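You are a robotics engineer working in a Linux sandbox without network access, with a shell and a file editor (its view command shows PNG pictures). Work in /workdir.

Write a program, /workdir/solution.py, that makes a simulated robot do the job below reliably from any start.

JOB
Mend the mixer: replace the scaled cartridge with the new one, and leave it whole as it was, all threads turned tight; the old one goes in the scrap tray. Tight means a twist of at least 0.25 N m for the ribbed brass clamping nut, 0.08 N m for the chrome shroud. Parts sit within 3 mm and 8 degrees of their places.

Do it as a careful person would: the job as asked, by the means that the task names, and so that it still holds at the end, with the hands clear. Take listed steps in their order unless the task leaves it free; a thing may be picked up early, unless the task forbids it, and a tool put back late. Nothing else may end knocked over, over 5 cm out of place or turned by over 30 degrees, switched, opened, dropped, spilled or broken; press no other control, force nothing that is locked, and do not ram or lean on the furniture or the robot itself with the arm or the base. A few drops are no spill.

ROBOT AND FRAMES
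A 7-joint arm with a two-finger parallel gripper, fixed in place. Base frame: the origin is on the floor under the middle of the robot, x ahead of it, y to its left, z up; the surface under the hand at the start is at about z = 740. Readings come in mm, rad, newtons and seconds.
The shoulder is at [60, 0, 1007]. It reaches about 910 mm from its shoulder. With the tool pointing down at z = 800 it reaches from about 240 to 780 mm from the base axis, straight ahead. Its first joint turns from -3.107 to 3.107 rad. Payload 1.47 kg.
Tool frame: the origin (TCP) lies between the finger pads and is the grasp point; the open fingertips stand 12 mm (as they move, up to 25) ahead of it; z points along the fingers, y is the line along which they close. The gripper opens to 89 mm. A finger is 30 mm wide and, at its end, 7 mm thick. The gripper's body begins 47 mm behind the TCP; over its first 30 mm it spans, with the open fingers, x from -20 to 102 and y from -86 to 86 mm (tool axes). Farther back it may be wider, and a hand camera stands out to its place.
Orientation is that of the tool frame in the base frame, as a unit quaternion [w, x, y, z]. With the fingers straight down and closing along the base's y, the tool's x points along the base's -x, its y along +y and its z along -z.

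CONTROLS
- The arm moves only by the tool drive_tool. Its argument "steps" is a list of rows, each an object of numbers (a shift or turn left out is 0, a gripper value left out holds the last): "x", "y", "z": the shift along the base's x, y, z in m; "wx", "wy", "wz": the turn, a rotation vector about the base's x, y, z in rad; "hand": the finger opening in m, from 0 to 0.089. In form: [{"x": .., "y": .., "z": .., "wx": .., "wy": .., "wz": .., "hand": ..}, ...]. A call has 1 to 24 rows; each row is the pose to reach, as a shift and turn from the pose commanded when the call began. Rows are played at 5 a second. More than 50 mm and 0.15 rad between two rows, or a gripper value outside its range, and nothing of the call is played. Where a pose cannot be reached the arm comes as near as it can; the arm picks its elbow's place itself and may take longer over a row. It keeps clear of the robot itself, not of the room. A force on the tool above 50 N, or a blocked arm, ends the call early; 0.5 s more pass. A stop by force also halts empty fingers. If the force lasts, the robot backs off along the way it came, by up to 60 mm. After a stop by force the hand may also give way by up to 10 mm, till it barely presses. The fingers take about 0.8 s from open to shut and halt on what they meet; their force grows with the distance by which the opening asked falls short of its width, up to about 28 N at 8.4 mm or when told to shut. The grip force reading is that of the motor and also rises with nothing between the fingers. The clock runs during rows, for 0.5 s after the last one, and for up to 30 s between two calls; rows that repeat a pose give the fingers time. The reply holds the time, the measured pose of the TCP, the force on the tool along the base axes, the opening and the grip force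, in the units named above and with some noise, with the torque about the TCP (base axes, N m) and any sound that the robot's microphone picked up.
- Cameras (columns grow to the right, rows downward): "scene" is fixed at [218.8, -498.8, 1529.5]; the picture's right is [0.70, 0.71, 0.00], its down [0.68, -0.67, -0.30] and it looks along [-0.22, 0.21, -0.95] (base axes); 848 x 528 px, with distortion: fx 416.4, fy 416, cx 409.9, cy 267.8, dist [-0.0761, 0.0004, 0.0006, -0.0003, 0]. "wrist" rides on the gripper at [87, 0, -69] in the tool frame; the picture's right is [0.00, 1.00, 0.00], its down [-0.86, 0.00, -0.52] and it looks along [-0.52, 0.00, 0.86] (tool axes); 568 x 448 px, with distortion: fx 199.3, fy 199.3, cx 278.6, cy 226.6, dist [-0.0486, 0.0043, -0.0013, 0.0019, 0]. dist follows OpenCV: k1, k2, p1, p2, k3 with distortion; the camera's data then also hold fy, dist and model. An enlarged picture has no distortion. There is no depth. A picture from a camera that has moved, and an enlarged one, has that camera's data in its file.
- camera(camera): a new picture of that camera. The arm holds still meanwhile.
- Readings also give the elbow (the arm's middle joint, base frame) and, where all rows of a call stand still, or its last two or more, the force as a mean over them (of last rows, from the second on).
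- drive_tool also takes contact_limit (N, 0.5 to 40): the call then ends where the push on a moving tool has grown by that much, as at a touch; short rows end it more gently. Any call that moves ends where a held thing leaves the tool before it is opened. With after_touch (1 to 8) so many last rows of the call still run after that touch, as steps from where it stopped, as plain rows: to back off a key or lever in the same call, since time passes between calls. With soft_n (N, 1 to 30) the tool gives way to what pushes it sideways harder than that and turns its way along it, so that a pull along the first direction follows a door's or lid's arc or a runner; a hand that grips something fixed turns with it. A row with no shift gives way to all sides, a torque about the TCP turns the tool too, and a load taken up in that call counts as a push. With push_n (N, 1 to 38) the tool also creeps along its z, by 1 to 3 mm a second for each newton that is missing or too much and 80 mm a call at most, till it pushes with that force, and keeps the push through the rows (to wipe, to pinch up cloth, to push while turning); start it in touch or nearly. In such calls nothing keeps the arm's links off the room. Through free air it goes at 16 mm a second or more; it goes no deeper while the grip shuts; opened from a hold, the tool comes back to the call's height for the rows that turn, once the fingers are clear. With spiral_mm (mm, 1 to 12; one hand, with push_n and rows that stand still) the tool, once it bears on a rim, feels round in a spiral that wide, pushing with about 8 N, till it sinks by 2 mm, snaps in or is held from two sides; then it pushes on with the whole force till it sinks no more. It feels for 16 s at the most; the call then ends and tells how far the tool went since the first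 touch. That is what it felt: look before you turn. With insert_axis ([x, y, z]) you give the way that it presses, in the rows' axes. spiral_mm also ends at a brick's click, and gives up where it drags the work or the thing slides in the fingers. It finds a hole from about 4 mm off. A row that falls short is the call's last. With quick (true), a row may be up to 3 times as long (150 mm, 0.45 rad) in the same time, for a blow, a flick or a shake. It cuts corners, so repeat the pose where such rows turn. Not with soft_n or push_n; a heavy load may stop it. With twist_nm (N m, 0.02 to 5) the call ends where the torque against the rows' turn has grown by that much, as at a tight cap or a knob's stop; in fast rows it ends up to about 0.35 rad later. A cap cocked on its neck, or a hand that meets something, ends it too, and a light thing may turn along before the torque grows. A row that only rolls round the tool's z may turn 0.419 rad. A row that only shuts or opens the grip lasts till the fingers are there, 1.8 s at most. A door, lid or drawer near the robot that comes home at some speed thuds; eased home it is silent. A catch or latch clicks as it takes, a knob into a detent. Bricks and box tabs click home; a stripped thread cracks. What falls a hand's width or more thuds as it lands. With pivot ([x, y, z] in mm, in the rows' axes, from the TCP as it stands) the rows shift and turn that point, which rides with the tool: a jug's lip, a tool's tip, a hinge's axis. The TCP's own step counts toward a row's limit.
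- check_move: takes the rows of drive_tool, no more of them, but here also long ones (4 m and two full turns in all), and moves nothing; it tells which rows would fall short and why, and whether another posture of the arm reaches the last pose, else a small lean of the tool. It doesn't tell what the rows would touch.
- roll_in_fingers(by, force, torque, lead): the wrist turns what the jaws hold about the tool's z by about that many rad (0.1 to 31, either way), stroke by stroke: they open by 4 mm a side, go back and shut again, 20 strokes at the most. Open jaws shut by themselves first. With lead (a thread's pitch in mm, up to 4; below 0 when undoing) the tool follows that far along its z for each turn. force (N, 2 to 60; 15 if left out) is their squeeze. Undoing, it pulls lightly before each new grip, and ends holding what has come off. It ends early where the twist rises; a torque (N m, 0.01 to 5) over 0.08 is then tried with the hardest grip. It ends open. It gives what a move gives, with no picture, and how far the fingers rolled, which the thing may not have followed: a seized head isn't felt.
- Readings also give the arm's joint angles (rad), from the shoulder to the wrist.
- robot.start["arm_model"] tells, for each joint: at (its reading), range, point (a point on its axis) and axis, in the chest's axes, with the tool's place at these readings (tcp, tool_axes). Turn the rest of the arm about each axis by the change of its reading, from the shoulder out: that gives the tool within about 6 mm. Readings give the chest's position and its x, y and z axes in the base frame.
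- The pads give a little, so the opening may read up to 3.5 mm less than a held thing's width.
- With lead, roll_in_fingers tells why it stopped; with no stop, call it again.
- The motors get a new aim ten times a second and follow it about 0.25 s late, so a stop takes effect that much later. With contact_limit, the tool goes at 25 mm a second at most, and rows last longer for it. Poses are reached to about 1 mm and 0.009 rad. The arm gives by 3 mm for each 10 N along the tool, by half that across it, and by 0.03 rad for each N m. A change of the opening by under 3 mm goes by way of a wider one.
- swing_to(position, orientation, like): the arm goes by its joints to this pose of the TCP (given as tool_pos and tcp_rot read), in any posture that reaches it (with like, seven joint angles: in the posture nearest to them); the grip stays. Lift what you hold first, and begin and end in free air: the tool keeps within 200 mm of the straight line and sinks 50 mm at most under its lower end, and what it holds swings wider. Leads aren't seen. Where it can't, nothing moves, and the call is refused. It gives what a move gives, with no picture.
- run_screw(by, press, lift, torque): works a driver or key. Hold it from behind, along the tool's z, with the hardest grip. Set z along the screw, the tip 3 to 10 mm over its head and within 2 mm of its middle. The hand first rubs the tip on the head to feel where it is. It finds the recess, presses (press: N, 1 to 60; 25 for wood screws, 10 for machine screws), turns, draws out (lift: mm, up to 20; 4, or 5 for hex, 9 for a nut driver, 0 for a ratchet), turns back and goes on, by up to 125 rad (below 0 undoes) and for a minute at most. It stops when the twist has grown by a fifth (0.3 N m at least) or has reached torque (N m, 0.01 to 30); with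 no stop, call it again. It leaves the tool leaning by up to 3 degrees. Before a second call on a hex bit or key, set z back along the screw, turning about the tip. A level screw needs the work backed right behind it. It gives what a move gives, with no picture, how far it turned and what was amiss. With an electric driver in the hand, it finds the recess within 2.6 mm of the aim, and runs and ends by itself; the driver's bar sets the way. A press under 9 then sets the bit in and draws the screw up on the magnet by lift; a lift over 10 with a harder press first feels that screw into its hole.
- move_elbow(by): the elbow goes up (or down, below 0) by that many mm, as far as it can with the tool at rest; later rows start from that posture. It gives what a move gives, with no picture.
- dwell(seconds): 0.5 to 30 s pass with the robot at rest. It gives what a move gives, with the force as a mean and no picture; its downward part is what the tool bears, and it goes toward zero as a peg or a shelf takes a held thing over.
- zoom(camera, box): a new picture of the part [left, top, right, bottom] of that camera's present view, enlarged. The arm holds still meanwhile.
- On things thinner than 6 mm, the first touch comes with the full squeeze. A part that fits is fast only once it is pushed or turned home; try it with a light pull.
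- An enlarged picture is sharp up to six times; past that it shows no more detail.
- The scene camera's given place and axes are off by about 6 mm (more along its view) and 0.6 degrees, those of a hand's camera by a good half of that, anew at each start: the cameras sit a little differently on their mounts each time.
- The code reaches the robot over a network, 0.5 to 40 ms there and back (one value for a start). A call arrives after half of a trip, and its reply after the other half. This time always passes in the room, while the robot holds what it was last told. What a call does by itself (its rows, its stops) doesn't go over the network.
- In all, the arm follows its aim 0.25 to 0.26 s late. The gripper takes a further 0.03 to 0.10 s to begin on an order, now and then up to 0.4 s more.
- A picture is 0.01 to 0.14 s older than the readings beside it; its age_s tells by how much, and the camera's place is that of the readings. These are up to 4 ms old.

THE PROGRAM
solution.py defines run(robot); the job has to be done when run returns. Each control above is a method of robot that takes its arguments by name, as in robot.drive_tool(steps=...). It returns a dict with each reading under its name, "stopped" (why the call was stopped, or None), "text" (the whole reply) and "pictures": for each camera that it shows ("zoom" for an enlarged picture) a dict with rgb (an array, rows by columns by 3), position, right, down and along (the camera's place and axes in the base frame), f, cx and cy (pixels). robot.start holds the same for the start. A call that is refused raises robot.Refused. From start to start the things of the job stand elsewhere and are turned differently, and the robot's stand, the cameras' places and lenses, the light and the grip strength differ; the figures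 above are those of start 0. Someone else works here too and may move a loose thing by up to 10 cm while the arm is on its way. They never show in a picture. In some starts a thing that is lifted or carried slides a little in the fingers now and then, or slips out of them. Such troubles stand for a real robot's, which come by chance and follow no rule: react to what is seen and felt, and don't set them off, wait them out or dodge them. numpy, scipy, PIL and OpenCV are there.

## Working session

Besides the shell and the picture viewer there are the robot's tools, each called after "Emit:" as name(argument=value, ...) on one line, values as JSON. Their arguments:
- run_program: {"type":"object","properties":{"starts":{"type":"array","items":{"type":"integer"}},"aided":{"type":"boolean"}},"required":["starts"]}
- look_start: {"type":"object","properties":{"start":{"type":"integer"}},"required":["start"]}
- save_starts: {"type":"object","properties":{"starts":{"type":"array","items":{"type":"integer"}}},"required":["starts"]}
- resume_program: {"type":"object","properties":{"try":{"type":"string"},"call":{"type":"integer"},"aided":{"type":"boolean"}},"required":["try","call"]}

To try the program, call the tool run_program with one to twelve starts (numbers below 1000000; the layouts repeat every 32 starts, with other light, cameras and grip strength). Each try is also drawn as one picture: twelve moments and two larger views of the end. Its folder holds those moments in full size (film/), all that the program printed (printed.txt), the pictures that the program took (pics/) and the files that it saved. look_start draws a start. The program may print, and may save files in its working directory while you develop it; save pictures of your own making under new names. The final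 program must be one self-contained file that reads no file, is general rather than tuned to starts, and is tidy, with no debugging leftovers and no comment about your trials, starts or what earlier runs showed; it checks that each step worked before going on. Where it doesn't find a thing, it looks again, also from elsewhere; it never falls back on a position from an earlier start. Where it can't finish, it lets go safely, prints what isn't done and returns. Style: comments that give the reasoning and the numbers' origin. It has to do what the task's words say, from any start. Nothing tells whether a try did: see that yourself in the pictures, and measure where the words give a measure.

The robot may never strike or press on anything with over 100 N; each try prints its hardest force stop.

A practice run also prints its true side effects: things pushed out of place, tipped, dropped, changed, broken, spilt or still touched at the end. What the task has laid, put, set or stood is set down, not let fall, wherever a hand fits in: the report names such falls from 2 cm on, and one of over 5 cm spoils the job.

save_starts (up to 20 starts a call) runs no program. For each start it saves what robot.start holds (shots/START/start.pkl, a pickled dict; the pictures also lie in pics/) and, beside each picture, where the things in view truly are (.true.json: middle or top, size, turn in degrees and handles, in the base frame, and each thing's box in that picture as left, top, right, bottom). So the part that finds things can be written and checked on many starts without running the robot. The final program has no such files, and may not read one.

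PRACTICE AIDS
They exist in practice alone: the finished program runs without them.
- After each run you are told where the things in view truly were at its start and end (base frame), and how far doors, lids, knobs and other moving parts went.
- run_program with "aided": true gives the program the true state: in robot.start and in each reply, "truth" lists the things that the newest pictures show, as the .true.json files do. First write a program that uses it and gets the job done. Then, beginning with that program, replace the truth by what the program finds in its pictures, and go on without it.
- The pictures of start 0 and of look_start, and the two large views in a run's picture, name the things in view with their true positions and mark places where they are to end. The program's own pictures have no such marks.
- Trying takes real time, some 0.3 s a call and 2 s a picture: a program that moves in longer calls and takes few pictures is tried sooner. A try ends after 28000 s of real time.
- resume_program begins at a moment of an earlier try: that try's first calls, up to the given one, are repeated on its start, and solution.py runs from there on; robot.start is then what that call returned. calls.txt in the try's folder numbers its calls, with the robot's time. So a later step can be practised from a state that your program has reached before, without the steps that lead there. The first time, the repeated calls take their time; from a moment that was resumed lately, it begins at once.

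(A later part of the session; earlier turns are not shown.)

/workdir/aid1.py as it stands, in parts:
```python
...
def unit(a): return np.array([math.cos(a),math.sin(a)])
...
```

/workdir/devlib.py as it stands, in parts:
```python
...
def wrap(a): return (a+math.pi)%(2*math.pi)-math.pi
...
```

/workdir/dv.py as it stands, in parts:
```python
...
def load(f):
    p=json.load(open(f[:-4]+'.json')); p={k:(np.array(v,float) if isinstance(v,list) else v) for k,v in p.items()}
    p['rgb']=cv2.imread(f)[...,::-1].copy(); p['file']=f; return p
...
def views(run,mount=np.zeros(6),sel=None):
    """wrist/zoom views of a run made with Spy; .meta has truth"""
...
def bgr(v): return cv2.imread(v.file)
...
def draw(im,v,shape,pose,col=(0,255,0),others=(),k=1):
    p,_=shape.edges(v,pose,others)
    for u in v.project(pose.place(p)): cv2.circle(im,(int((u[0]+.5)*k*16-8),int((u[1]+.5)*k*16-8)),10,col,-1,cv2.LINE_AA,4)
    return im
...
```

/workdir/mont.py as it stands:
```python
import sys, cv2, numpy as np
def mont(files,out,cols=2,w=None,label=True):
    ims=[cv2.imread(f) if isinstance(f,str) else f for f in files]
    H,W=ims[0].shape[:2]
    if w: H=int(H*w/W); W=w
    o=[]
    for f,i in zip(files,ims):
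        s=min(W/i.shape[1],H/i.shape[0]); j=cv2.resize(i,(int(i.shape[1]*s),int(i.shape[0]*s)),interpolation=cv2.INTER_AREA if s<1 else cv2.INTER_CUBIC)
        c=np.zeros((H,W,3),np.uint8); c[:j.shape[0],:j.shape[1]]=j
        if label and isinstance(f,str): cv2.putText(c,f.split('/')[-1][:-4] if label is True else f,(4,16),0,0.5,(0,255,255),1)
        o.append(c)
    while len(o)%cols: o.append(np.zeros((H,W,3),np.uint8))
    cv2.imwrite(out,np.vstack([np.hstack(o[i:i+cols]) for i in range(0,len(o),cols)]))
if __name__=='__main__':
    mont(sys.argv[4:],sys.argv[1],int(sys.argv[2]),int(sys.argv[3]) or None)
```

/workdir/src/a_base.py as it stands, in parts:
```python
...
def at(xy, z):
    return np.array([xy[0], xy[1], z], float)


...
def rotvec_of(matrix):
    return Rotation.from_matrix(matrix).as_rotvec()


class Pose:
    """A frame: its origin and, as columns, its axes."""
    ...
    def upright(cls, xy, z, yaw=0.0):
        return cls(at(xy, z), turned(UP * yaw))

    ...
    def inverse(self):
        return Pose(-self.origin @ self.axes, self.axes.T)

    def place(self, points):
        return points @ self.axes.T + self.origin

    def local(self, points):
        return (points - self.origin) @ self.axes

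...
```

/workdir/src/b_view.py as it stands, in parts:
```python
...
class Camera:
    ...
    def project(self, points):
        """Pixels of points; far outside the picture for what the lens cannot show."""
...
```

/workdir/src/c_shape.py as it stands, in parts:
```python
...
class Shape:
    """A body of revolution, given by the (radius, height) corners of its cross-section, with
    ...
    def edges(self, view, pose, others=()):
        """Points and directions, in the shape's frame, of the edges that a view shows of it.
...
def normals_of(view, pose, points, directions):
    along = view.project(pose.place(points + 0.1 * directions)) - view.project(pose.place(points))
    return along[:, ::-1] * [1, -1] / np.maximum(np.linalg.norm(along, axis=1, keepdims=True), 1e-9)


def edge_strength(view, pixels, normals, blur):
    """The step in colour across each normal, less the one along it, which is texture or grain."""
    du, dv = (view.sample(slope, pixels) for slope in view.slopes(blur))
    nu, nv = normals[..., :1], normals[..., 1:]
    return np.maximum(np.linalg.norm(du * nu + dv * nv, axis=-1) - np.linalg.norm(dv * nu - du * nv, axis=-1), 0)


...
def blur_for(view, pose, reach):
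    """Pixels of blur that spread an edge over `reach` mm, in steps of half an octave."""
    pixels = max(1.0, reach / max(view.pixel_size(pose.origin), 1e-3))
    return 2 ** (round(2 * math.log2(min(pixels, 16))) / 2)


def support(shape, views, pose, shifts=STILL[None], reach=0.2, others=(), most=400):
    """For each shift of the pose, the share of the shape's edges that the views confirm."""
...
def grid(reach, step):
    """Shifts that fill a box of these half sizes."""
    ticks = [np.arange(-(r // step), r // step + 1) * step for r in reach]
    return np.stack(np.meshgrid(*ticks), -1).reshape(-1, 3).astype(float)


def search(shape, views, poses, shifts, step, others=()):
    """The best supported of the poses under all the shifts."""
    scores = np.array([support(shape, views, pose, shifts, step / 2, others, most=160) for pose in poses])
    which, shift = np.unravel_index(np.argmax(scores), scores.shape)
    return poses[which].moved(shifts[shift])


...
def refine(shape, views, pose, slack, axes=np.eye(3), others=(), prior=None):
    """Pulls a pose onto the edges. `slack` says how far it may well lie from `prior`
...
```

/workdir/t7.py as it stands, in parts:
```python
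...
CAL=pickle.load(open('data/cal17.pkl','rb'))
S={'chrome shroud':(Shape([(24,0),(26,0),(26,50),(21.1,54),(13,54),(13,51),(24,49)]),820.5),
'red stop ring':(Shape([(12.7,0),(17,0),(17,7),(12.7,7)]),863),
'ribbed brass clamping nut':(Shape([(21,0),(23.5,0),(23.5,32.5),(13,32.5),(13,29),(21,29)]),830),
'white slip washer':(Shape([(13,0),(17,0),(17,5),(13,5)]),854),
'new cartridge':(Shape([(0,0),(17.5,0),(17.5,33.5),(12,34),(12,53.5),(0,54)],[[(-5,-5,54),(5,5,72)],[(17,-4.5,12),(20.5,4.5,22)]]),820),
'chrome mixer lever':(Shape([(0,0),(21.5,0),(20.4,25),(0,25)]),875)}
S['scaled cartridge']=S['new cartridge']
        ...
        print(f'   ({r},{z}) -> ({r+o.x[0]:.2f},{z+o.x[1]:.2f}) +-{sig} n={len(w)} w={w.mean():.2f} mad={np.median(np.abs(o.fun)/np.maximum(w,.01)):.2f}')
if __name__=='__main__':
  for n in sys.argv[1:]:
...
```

View /workdir/v/cartridge.png

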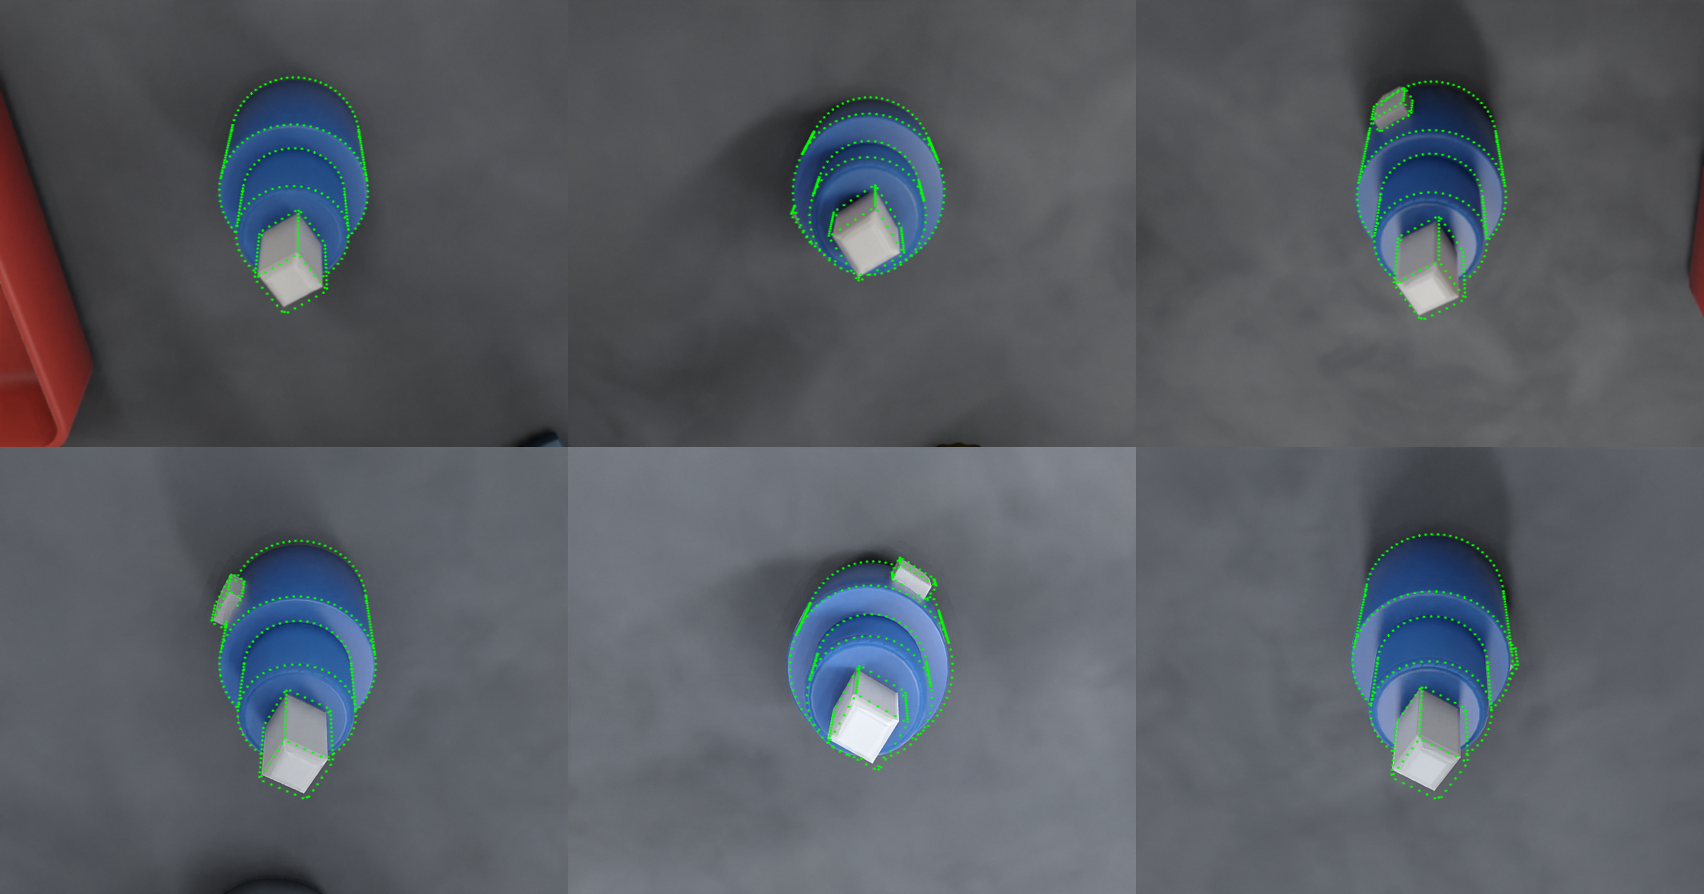

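View /workdir/v/lever.png

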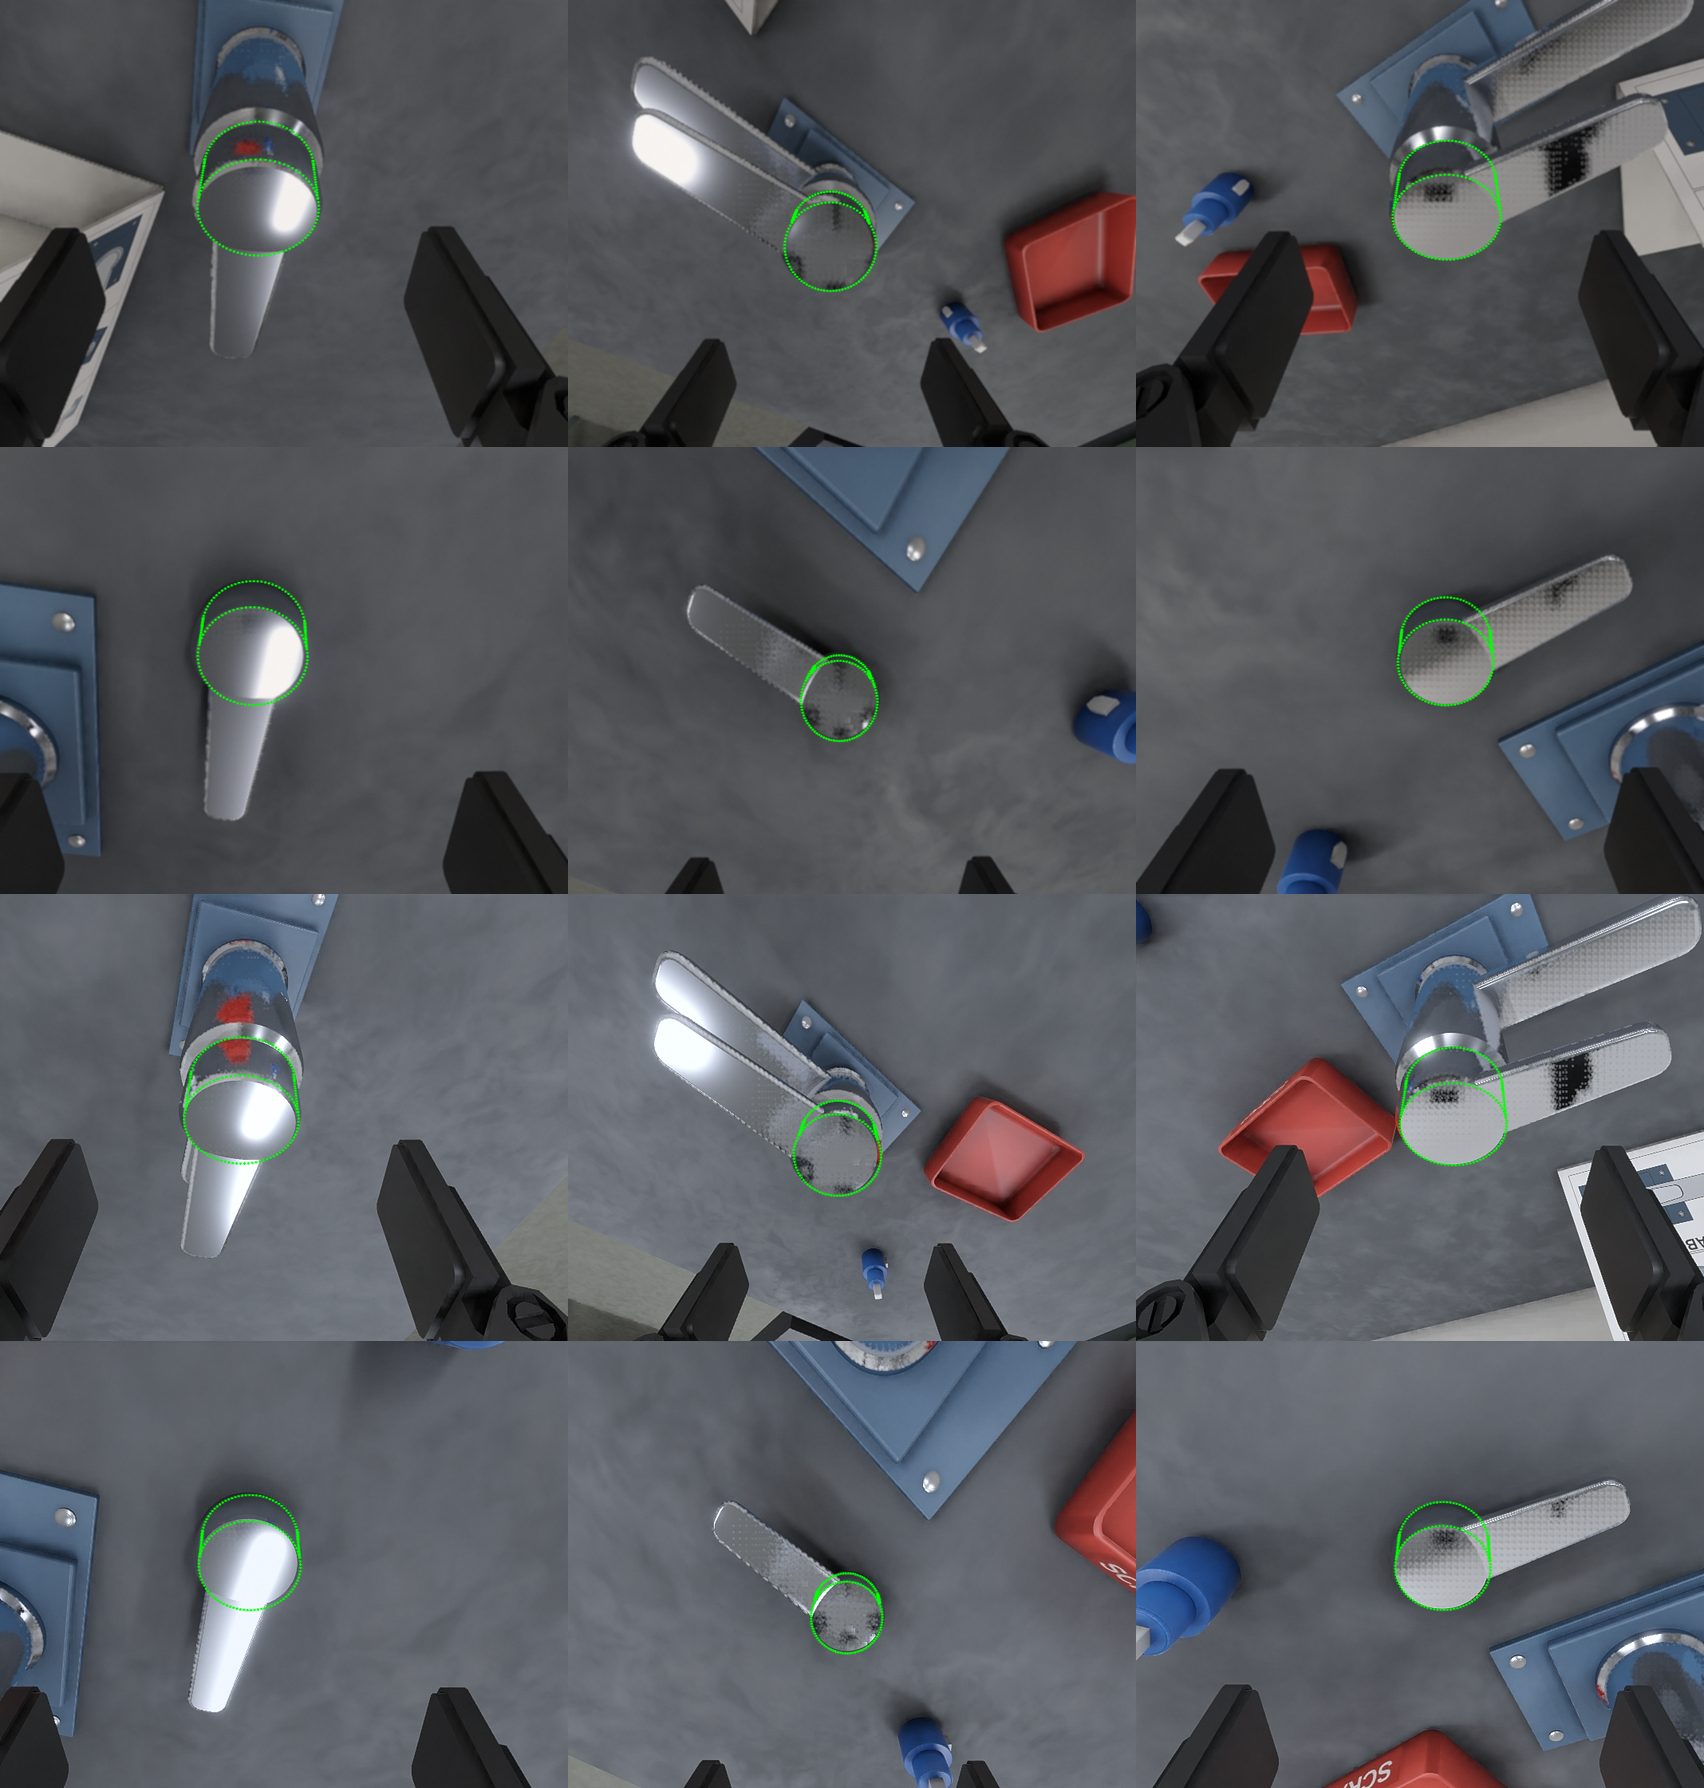

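```bash
cd /workdir; cat > t8.py <<'E'
from t7 import *
def getsets(n,shape,foot,tags=('on','at'),tagn=None):
    out=[]
    for run,(P,mount) in CAL.items():
        for w in tags:
            V=views(run,mount,sel=lambda i,f,m:m['tag']==w+' '+(tagn or n))
            if not V: continue
            t=V[0].truth[n]; yaw=math.radians(t['yaw']-90) if 'cart' in n else math.radians(t['yaw']+180)
            if w=='on': p=Pose.upright(P[:2],foot,P[2]+('cart' in n)*math.pi/2)
            else:
                p0=Pose.upright(np.array(t['centre'][:2])-(29*unit(yaw) if 'lever' in n else 1.5*unit(yaw) if 'cart' in n else 0),740+4*('scaled' in n),yaw)
                p=refine(shape,V,search(shape,V,[p0],grid([3,3,0],.5),.5),[3,3,0,0,0,0])
            out.append((V,p))
    return out
def total(shape,sets,reach):
    s=0
    for V,p in sets:
        for v in V:
            pts,d=shape.edges(v,p); e=edge_strength(v,v.project(p.place(pts)),normals_of(v,p,pts,d),blur_for(v,p,reach)); s+=(e/(e+.3)).mean() if len(e) else 0
    return s
def fit(make,x,sets,steps=(1,.5,.25,.12)):
    x=np.array(x,float)
    for st in steps:
        best=total(make(x),sets,st*.5)
        for it in range(4):
            ch=False
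            for k in range(len(x)):
                for sg in (1,-1):
                    y=x.copy(); y[k]+=sg*st; s=total(make(y),sets,st*.5)
                    if s>best: best,x,ch=s,y,True; break
            if not ch: break
        print(st,x,best,flush=True)
    return x
def show(shape,sets,name,k=3): mont([draw(bgr(v),v,shape,p) for V,p in sets for v in V[:k]],f'v/{name}.png',3,568)
if __name__=='__main__':
    sets=getsets('chrome mixer lever',*S['chrome mixer lever'])
    def lever(x):
        half=[(18,x[0],x[2]),(x[4]-6,x[1],x[3]),(x[4]-1.8,x[1]-1.8,x[3]+.5),(x[4],x[1]-6,x[3]+.7)]
        return Shape([(0,0),(21.8,0),(20.4,25),(0,25)],chains=[half+[(a,-b,c) for a,b,c in half[::-1]]])
    x=fit(lever,[11,11,25,33,80],sets); show(lever(x),sets[:2],'a')
    def spout(x):
        half=[(28,x[0],x[2]),(x[4]-8,x[1],x[3]),(x[4]-2.4,x[1]-2.4,x[3]),(x[4],x[1]-8,x[3])]
        return Shape([(0,0),(1,0),(1,1),(0,1)],chains=[half+[(a,-b,c) for a,b,c in half[::-1]]])
    sets=getsets('chrome mixer lever',None,740,('on',))+getsets('chrome shroud',None,740,('on',))
    x=fit(spout,[16,16,72,72,135],sets,(2,1,.5,.25)); show(spout(x),sets[:2],'b')
E
cat > t9.py <<'E'
from t8 import *
sets=getsets('new cartridge',*S['new cartridge'])
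def cart(x): return Shape([(0,0),(17.5,0),(17.5,33.7),(11.9,33.7),(11.8,53.6),(0,54)],[[(-x[0],-x[0],54),(x[0],x[0],x[1])],[(17,-x[2],x[3]),(x[4],x[2],x[5])]])
x=fit(cart,[4.5,71.5,4,12,20.5,22],sets,(.5,.25,.12)); show(cart(x),sets,'c',4)
sets=getsets('scaled cartridge',None,820,('on',),'none')
def neck(x): return Shape([(x[0],0),(x[1],0),(x[1],x[2]),(x[0],x[2])],chains=[[(x[1]-.6,s*x[3],x[4]),(x[1]-.6,s*x[3],x[2]),(x[0]-.6,s*x[3],x[2]),(x[0]-.6,s*x[3],x[4])] for s in (1,-1)])
x=fit(neck,[18.2,20,21.5,4.5,11],sets,(.5,.25,.12)); show(neck(x),sets,'d')
E
(python3 t8.py > o8.txt 2>&1 &  python3 t9.py; wait; cat o8.txt); python3 mont.py v/e.png 1 1500 v/a.png v/b.png v/d.png
```

```text
0.5 [ 4.5 70.5  4.  11.5 20.5 21.5] 3.429542485821638
0.25 [ 4.5  70.5   3.75 10.75 20.5  22.  ] 3.4337668766909872
0.12 [ 4.5  70.38  3.75 10.75 20.38 22.  ] 3.4382906274354283
0.5 [18.2 19.5 21.5  4.5 11.5] 2.8150269209857974
0.25 [18.2  19.75 21.25  4.5  11.  ] 2.8053526116294325
0.12 [18.32 19.75 21.13  4.14 11.  ] 2.839998149568237
1 [12.  9. 24. 29. 79.] 5.14507382503807
0.5 [12.   9.  24.5 28.5 79. ] 5.072137894564825
0.25 [12.25  9.   24.75 28.75 78.75] 5.111369508402009
0.12 [12.25  9.   24.75 28.63 78.75] 5.114717119079097
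2 [ 14.  16.  70.  70. 139.] 4.9552841287176825
1 [ 14.  16.  69.  71. 139.] 4.819495735346587
0.5 [ 14.  16.  69.  71. 139.] 4.711165665145137
0.25 [ 14.    16.25  69.    70.5  139.5 ] 4.7403331503554265
```

View /workdir/v/e.png

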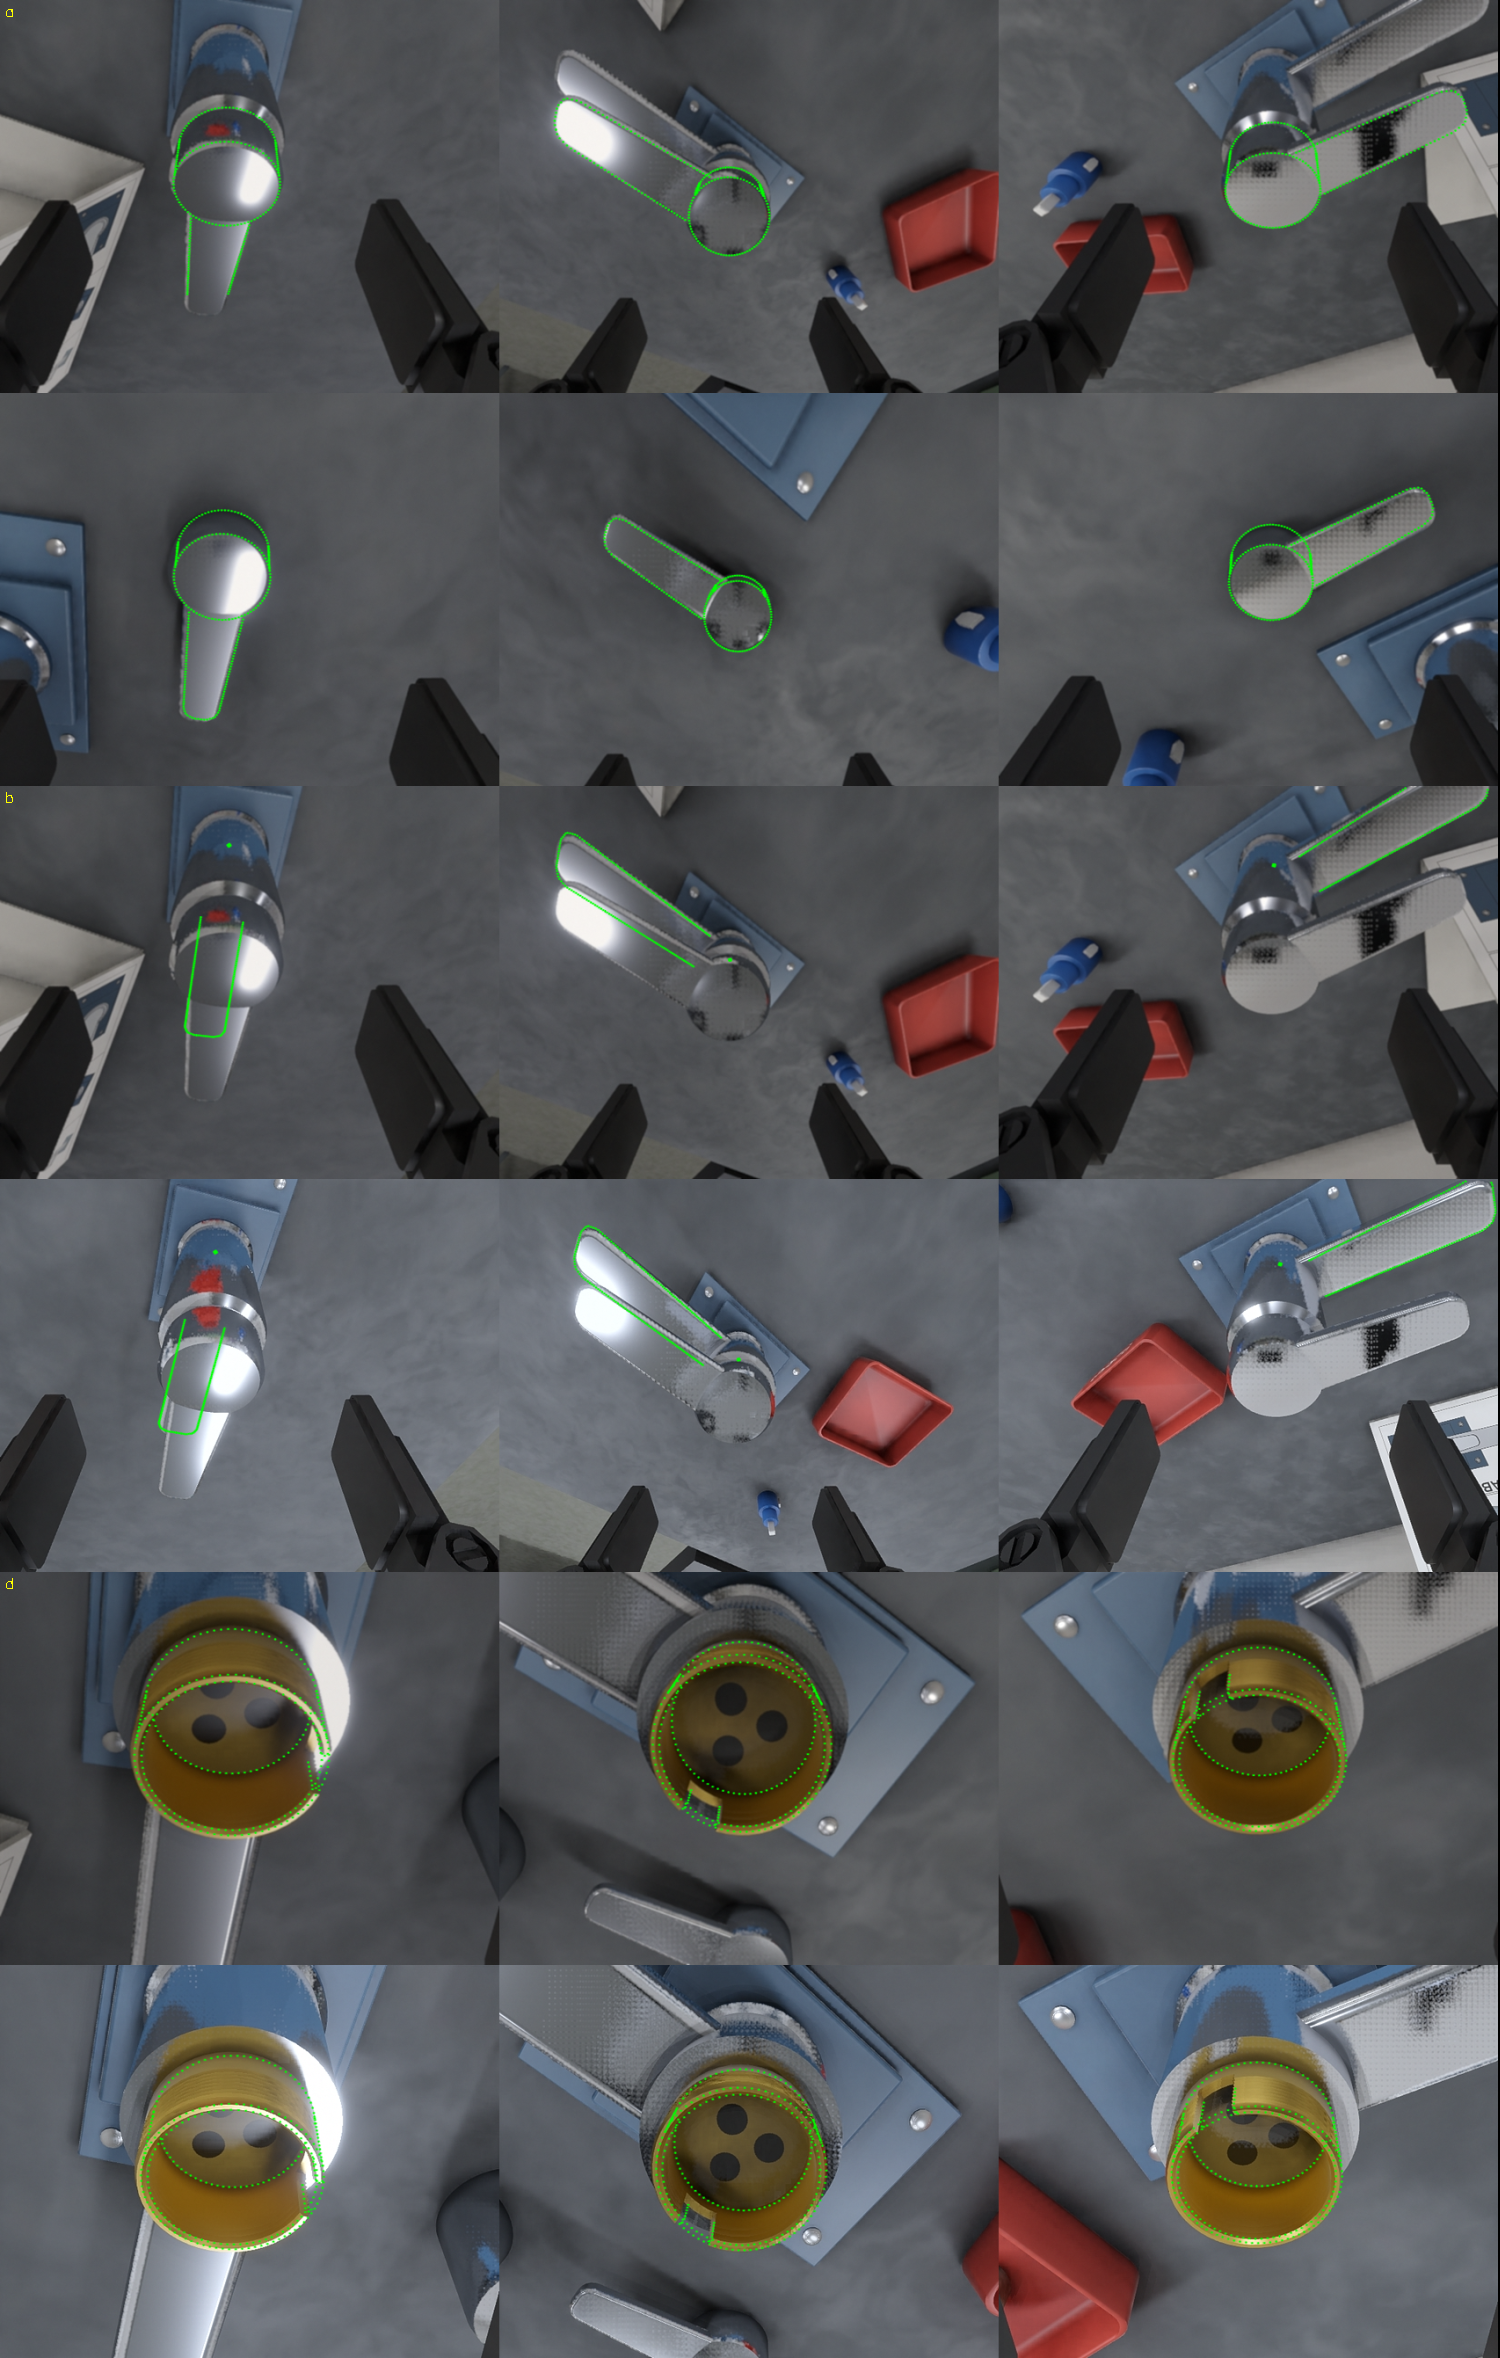

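```bash
cd /workdir
cat reach.py | head -40; grep -rn "check_move" --include=*.py . | grep -v solution | head; ls runs | head -40; grep -rh "check_move" runs/*/calls.txt | head -3; grep -l -r "fall short\|falls short" runs/*/printed.txt | head
```

```text
import pickle, numpy as np, math
from scipy.spatial.transform import Rotation as Ro
from scipy.optimize import least_squares
np.set_printoptions(precision=2,suppress=True,linewidth=170)
print({round(pickle.load(open(f'shots/{s}/start.pkl','rb'))['chest position'][2]) for s in range(32)})
d=pickle.load(open('shots/3/start.pkl','rb')); m=d['arm_model']; print(m); print([k for k in d])
002_start1
004_start16
004_start18
004_start2
005_start2
006_start2
007_start2
008_start2
009_start2
010_start12
010_start2
010_start3
011_start3
012_start3
013_start0
013_start26
013_start5
014_start0
014_start1
014_start10
014_start11
014_start2
014_start3
014_start4
014_start5
014_start6
014_start7
014_start8
014_start9
015_start13
015_start15
015_start18
015_start19
015_start20
015_start22
015_start23
015_start24
015_start25
015_start26
015_start28
```

```bash
cd /workdir; cat > t10.py <<'E'
from dv import *
import pickle,time
CAL=pickle.load(open('data/cal17.pkl','rb'))
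half=[(18,12.2,24.7),(72.8,9,28.6),(77,7.2,29.1),(78.8,3,29.3)]
S={'chrome shroud':(Shape([(24,0),(26.2,0),(25.75,50.3),(21.1,54.1),(12.9,54.2),(12.9,51.5),(24,49)]),820.5),
'red stop ring':(Shape([(12.6,0.5),(17,0.5),(16.9,7),(12.65,6.8)]),863),
'ribbed brass clamping nut':(Shape([(21,0),(23.6,0),(23.35,32.8),(12.75,33.1),(12.85,29.3),(21,29)]),830),
'white slip washer':(Shape([(12.65,0.5),(17,0),(17.25,5.4),(12.55,5)]),854),
'scaled cartridge':(Shape([(0,0),(17.5,0.5),(17.5,33.7),(11.9,33.7),(11.8,53.6),(0,54)],[[(-4.5,-4.5,54),(4.5,4.5,70.5)],[(17,-3.75,11),(20.4,3.75,22)]]),820),
'chrome mixer lever':(Shape([(0,0),(21.8,0.5),(20.4,24.9),(0,25)],chains=[half+[(a,-b,c) for a,b,c in half[::-1]]]),875)}
ims=[]
for run,(P,mount) in CAL.items():
  for n,(shape,foot) in S.items():
    H=views(run,mount,sel=lambda i,f,m:m['tag']=='held '+n); A=views(run,mount,sel=lambda i,f,m:m['tag']=='at '+n)
    if not H: continue
    seat=Pose.upright(P[:2],foot,P[2]+('cart' in n)*math.pi/2); g0=H[0].tool.inverse()@seat
    for v in H:
        t0=time.time(); p0=v.tool@g0; ax=v.tool.axes
        p=search(shape,[v],[p0],grid([3,0,8],1)@ax.T,1)
        yaw=.15*(len(shape.boxes)>0 or 'lever' in n)
        a=refine(shape,[v],p,[3,1,6,.02,.1,yaw],ax,prior=p0); b=refine(shape,[v],p,[.3,.5,6,.01,.03,yaw],ax,prior=p0)
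        f=lambda q:np.r_[v.tool.local(q.origin),np.degrees(rotvec_of(q.axes@p0.axes.T)@ax)]
        print(run[4:],n[-8:],'exp',g0.origin,'loose',f(a),'tight',f(b),support(shape,[v],a),f'{time.time()-t0:.1f}s')
        ims.append(draw(bgr(v),v,shape,a))
    if A:
        q=Pose.upright(a.xy,740+4*('scaled' in n),a.yaw); q=refine(shape,A,search(shape,A,[q],grid([4,4,0],1),1),[3,3,0,0,0,yaw])
        print('      set down at',v.tool.local(at(q.xy,a.z)),math.degrees(wrap(q.yaw-a.yaw)))
mont(ims,'v/a.png',5,400)
E
python3 t10.py
```

```text
start12 e shroud exp [ 0.18 -0.07 40.5 ] loose [ 2.18 -0.37 36.79 -0.06 -1.34  0.  ] tight [ 0.26  0.19 39.56 -0.01 -0.46  0.  ] [0.56] 0.3s
start12 e shroud exp [ 0.18 -0.07 40.5 ] loose [ 2.3  -0.34 38.32 -0.04 -1.18 -0.  ] tight [ 0.26  0.32 41.15  0.13 -0.68  0.  ] [0.62] 0.4s
start12 e shroud exp [ 0.18 -0.07 40.5 ] loose [ 2.53 -0.42 36.73  0.14 -1.23  0.  ] tight [ 0.24  0.22 40.7  -0.17  0.48 -0.  ] [0.65] 0.3s
      set down at [ 0.99 -1.09 36.73] 0.0
start12 top ring exp [ 0.26 -0.03 25.6 ] loose [ 0.49 -0.27 24.69 -0.1  -0.16  0.  ] tight [ 0.29 -0.28 24.91 -0.03 -0.21  0.  ] [0.54] 0.2s
start12 top ring exp [ 0.26 -0.03 25.6 ] loose [-0.96 -0.2  26.09  0.03 -1.11  0.  ] tight [ 0.25 -0.29 24.79  0.05 -0.4  -0.  ] [0.91] 0.2s
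      set down at [ 0.77  4.23 26.08] 0.0
start12 ping nut exp [ 0.44 -0.17 31.3 ] loose [ 0.32 -0.25 32.62 -0.29  2.45  0.  ] tight [ 0.4  -0.26 31.52 -0.17  1.45 -0.  ] [0.8] 0.3s
start12 ping nut exp [ 0.44 -0.17 31.3 ] loose [ 0.01 -0.06 32.58 -0.52  1.06  0.  ] tight [ 0.44 -0.22 32.12 -0.21  1.11 -0.  ] [0.74] 0.2s
start12 ping nut exp [ 0.44 -0.17 31.3 ] loose [-0.07  0.18 32.67 -0.67  1.52 -0.  ] tight [ 0.42 -0.19 31.55 -0.16  0.91 -0.  ] [0.74] 0.4s
      set down at [ 0.83  1.71 32.66] 0.0
start12 p washer exp [ 0.54 -0.17 25.8 ] loose [ 0.14 -0.32 27.23 -0.14  1.94 -0.  ] tight [ 0.54 -0.29 26.1  -0.    0.22  0.  ] [0.46] 0.3s
start12 p washer exp [ 0.54 -0.17 25.8 ] loose [ 0.74 -0.35 25.74 -0.08 -0.15  0.  ] tight [ 0.58 -0.35 25.92 -0.05 -0.3  -0.  ] [0.89] 0.1s
      set down at [ 3.45  0.1  25.75] 0.0
start12 artridge exp [ 0.13 -0.77 59.9 ] loose [ 1.5  -0.95 58.07  0.41  0.98  3.27] tight [ 0.11 -0.66 58.4   0.06 -0.54  3.56] [0.56] 0.3s
start12 artridge exp [ 0.13 -0.77 59.9 ] loose [ 0.06 -0.77 58.83  0.48 -0.16 -0.43] tight [ 0.12 -0.74 58.65  0.35 -0.3   0.57] [0.74] 0.2s
      set down at [-0.45 -2.69 58.82] 2.8464578937739673
start12 er lever exp [-1.33 -0.62 26.1 ] loose [ 0.43 -0.35 22.95  0.03  1.32  0.53] tight [-1.32 -0.53 23.87  0.11  0.05  0.12] [0.67] 0.4s
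start12 er lever exp [-1.33 -0.62 26.1 ] loose [ 1.07 -0.49 21.47  0.18  0.3   0.17] tight [-1.36 -0.49 24.5   0.08  0.74 -0.58] [0.73] 0.3s
      set down at [-1.75 -0.87 21.46] -0.3354281374596725
start3 e shroud exp [ 0.5  -0.26 40.6 ] loose [ 3.26 -0.68 44.63 -0.14 -1.89 -0.  ] tight [ 0.53  0.08 48.42  0.28 -0.41 -0.  ] [0.48] 0.4s
start3 e shroud exp [ 0.5  -0.26 40.6 ] loose [ 3.05 -0.58 37.96  0.1   0.05 -0.  ] tight [ 0.64 -0.46 43.04 -0.33  2.24  0.  ] [0.58] 0.3s
start3 e shroud exp [ 0.5  -0.26 40.6 ] loose [ 2.73 -0.47 36.89 -0.43  0.27 -0.  ] tight [ 0.55 -0.05 38.6  -0.17 -0.15  0.  ] [0.63] 0.2s
      set down at [-0.71  0.57 36.89] 0.0
start3 top ring exp [ 0.29 -0.71 25.5 ] loose [ 0.55 -0.91 24.94  0.02 -4.06 -0.  ] tight [ 0.31 -0.78 26.32 -0.02 -0.52 -0.  ] [0.52] 0.3s
start3 top ring exp [ 0.29 -0.71 25.5 ] loose [-0.53 -0.82 27.06  0.01 -1.18 -0.  ] tight [ 0.26 -0.83 26.27 -0.02 -0.38  0.  ] [0.88] 0.2s
      set down at [ 1.08 -0.26 27.06] 0.0
start3 ping nut exp [ 0.49 -0.3  32.1 ] loose [ 1.28 -0.46 32.31 -0.11  1.19 -0.  ] tight [ 0.57 -0.33 32.22 -0.17  0.18 -0.  ] [0.77] 0.3s
start3 ping nut exp [ 0.49 -0.3  32.1 ] loose [-0.83 -1.07 33.81  0.36  1.24  0.  ] tight [ 0.5  -0.44 31.53 -0.11  0.31 -0.  ] [0.87] 0.2s
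start3 ping nut exp [ 0.49 -0.3  32.1 ] loose [ 1.27 -0.65 31.24  0.71  1.44  0.  ] tight [ 0.49 -0.24 31.8  -0.04  0.09  0.  ] [0.77] 0.4s
      set down at [-0.3   0.12 31.24] 0.0
start3 p washer exp [-0.16 -0.61 26.2 ] loose [ 0.07 -0.66 26.13  0.05 -0.04 -0.  ] tight [-0.13 -0.65 26.34  0.02 -0.17  0.  ] [0.54] 0.2s
start3 p washer exp [-0.16 -0.61 26.2 ] loose [ 0.02 -0.64 26.26 -0.01 -0.02  0.  ] tight [-0.13 -0.64 26.39 -0.01 -0.17  0.  ] [0.91] 0.1s
      set down at [-0.86  0.12 26.26] 0.0
start3 artridge exp [-0.84  0.66 61.2 ] loose [ 0.32  0.52 56.88 -0.29 -2.13  0.38] tight [-0.85  0.72 60.31 -0.01 -0.56  0.83] [0.47] 0.4s
start3 artridge exp [-0.84  0.66 61.2 ] loose [-1.02 -0.52 60.93  0.7   0.12 -0.79] tight [-0.85  0.36 60.65 -0.23  0.1  -0.64] [0.7] 0.4s
      set down at [ 0.74  0.11 60.93] -0.45131457338531145
start3 er lever exp [-0.78  0.4  26.1 ] loose [ 0.77 -0.12 23.07 -0.49  0.76  0.49] tight [-0.76  0.26 24.61 -0.12  0.35  0.  ] [0.69] 0.3s
start3 er lever exp [-0.78  0.4  26.1 ] loose [ 0.54 -0.12 23.28 -0.29  0.75  1.04] tight [-0.75  0.04 23.95 -0.23 -0.04  0.6 ] [0.71] 0.3s
      set down at [-0.53 -0.25 23.28] -0.14429235807253601
```

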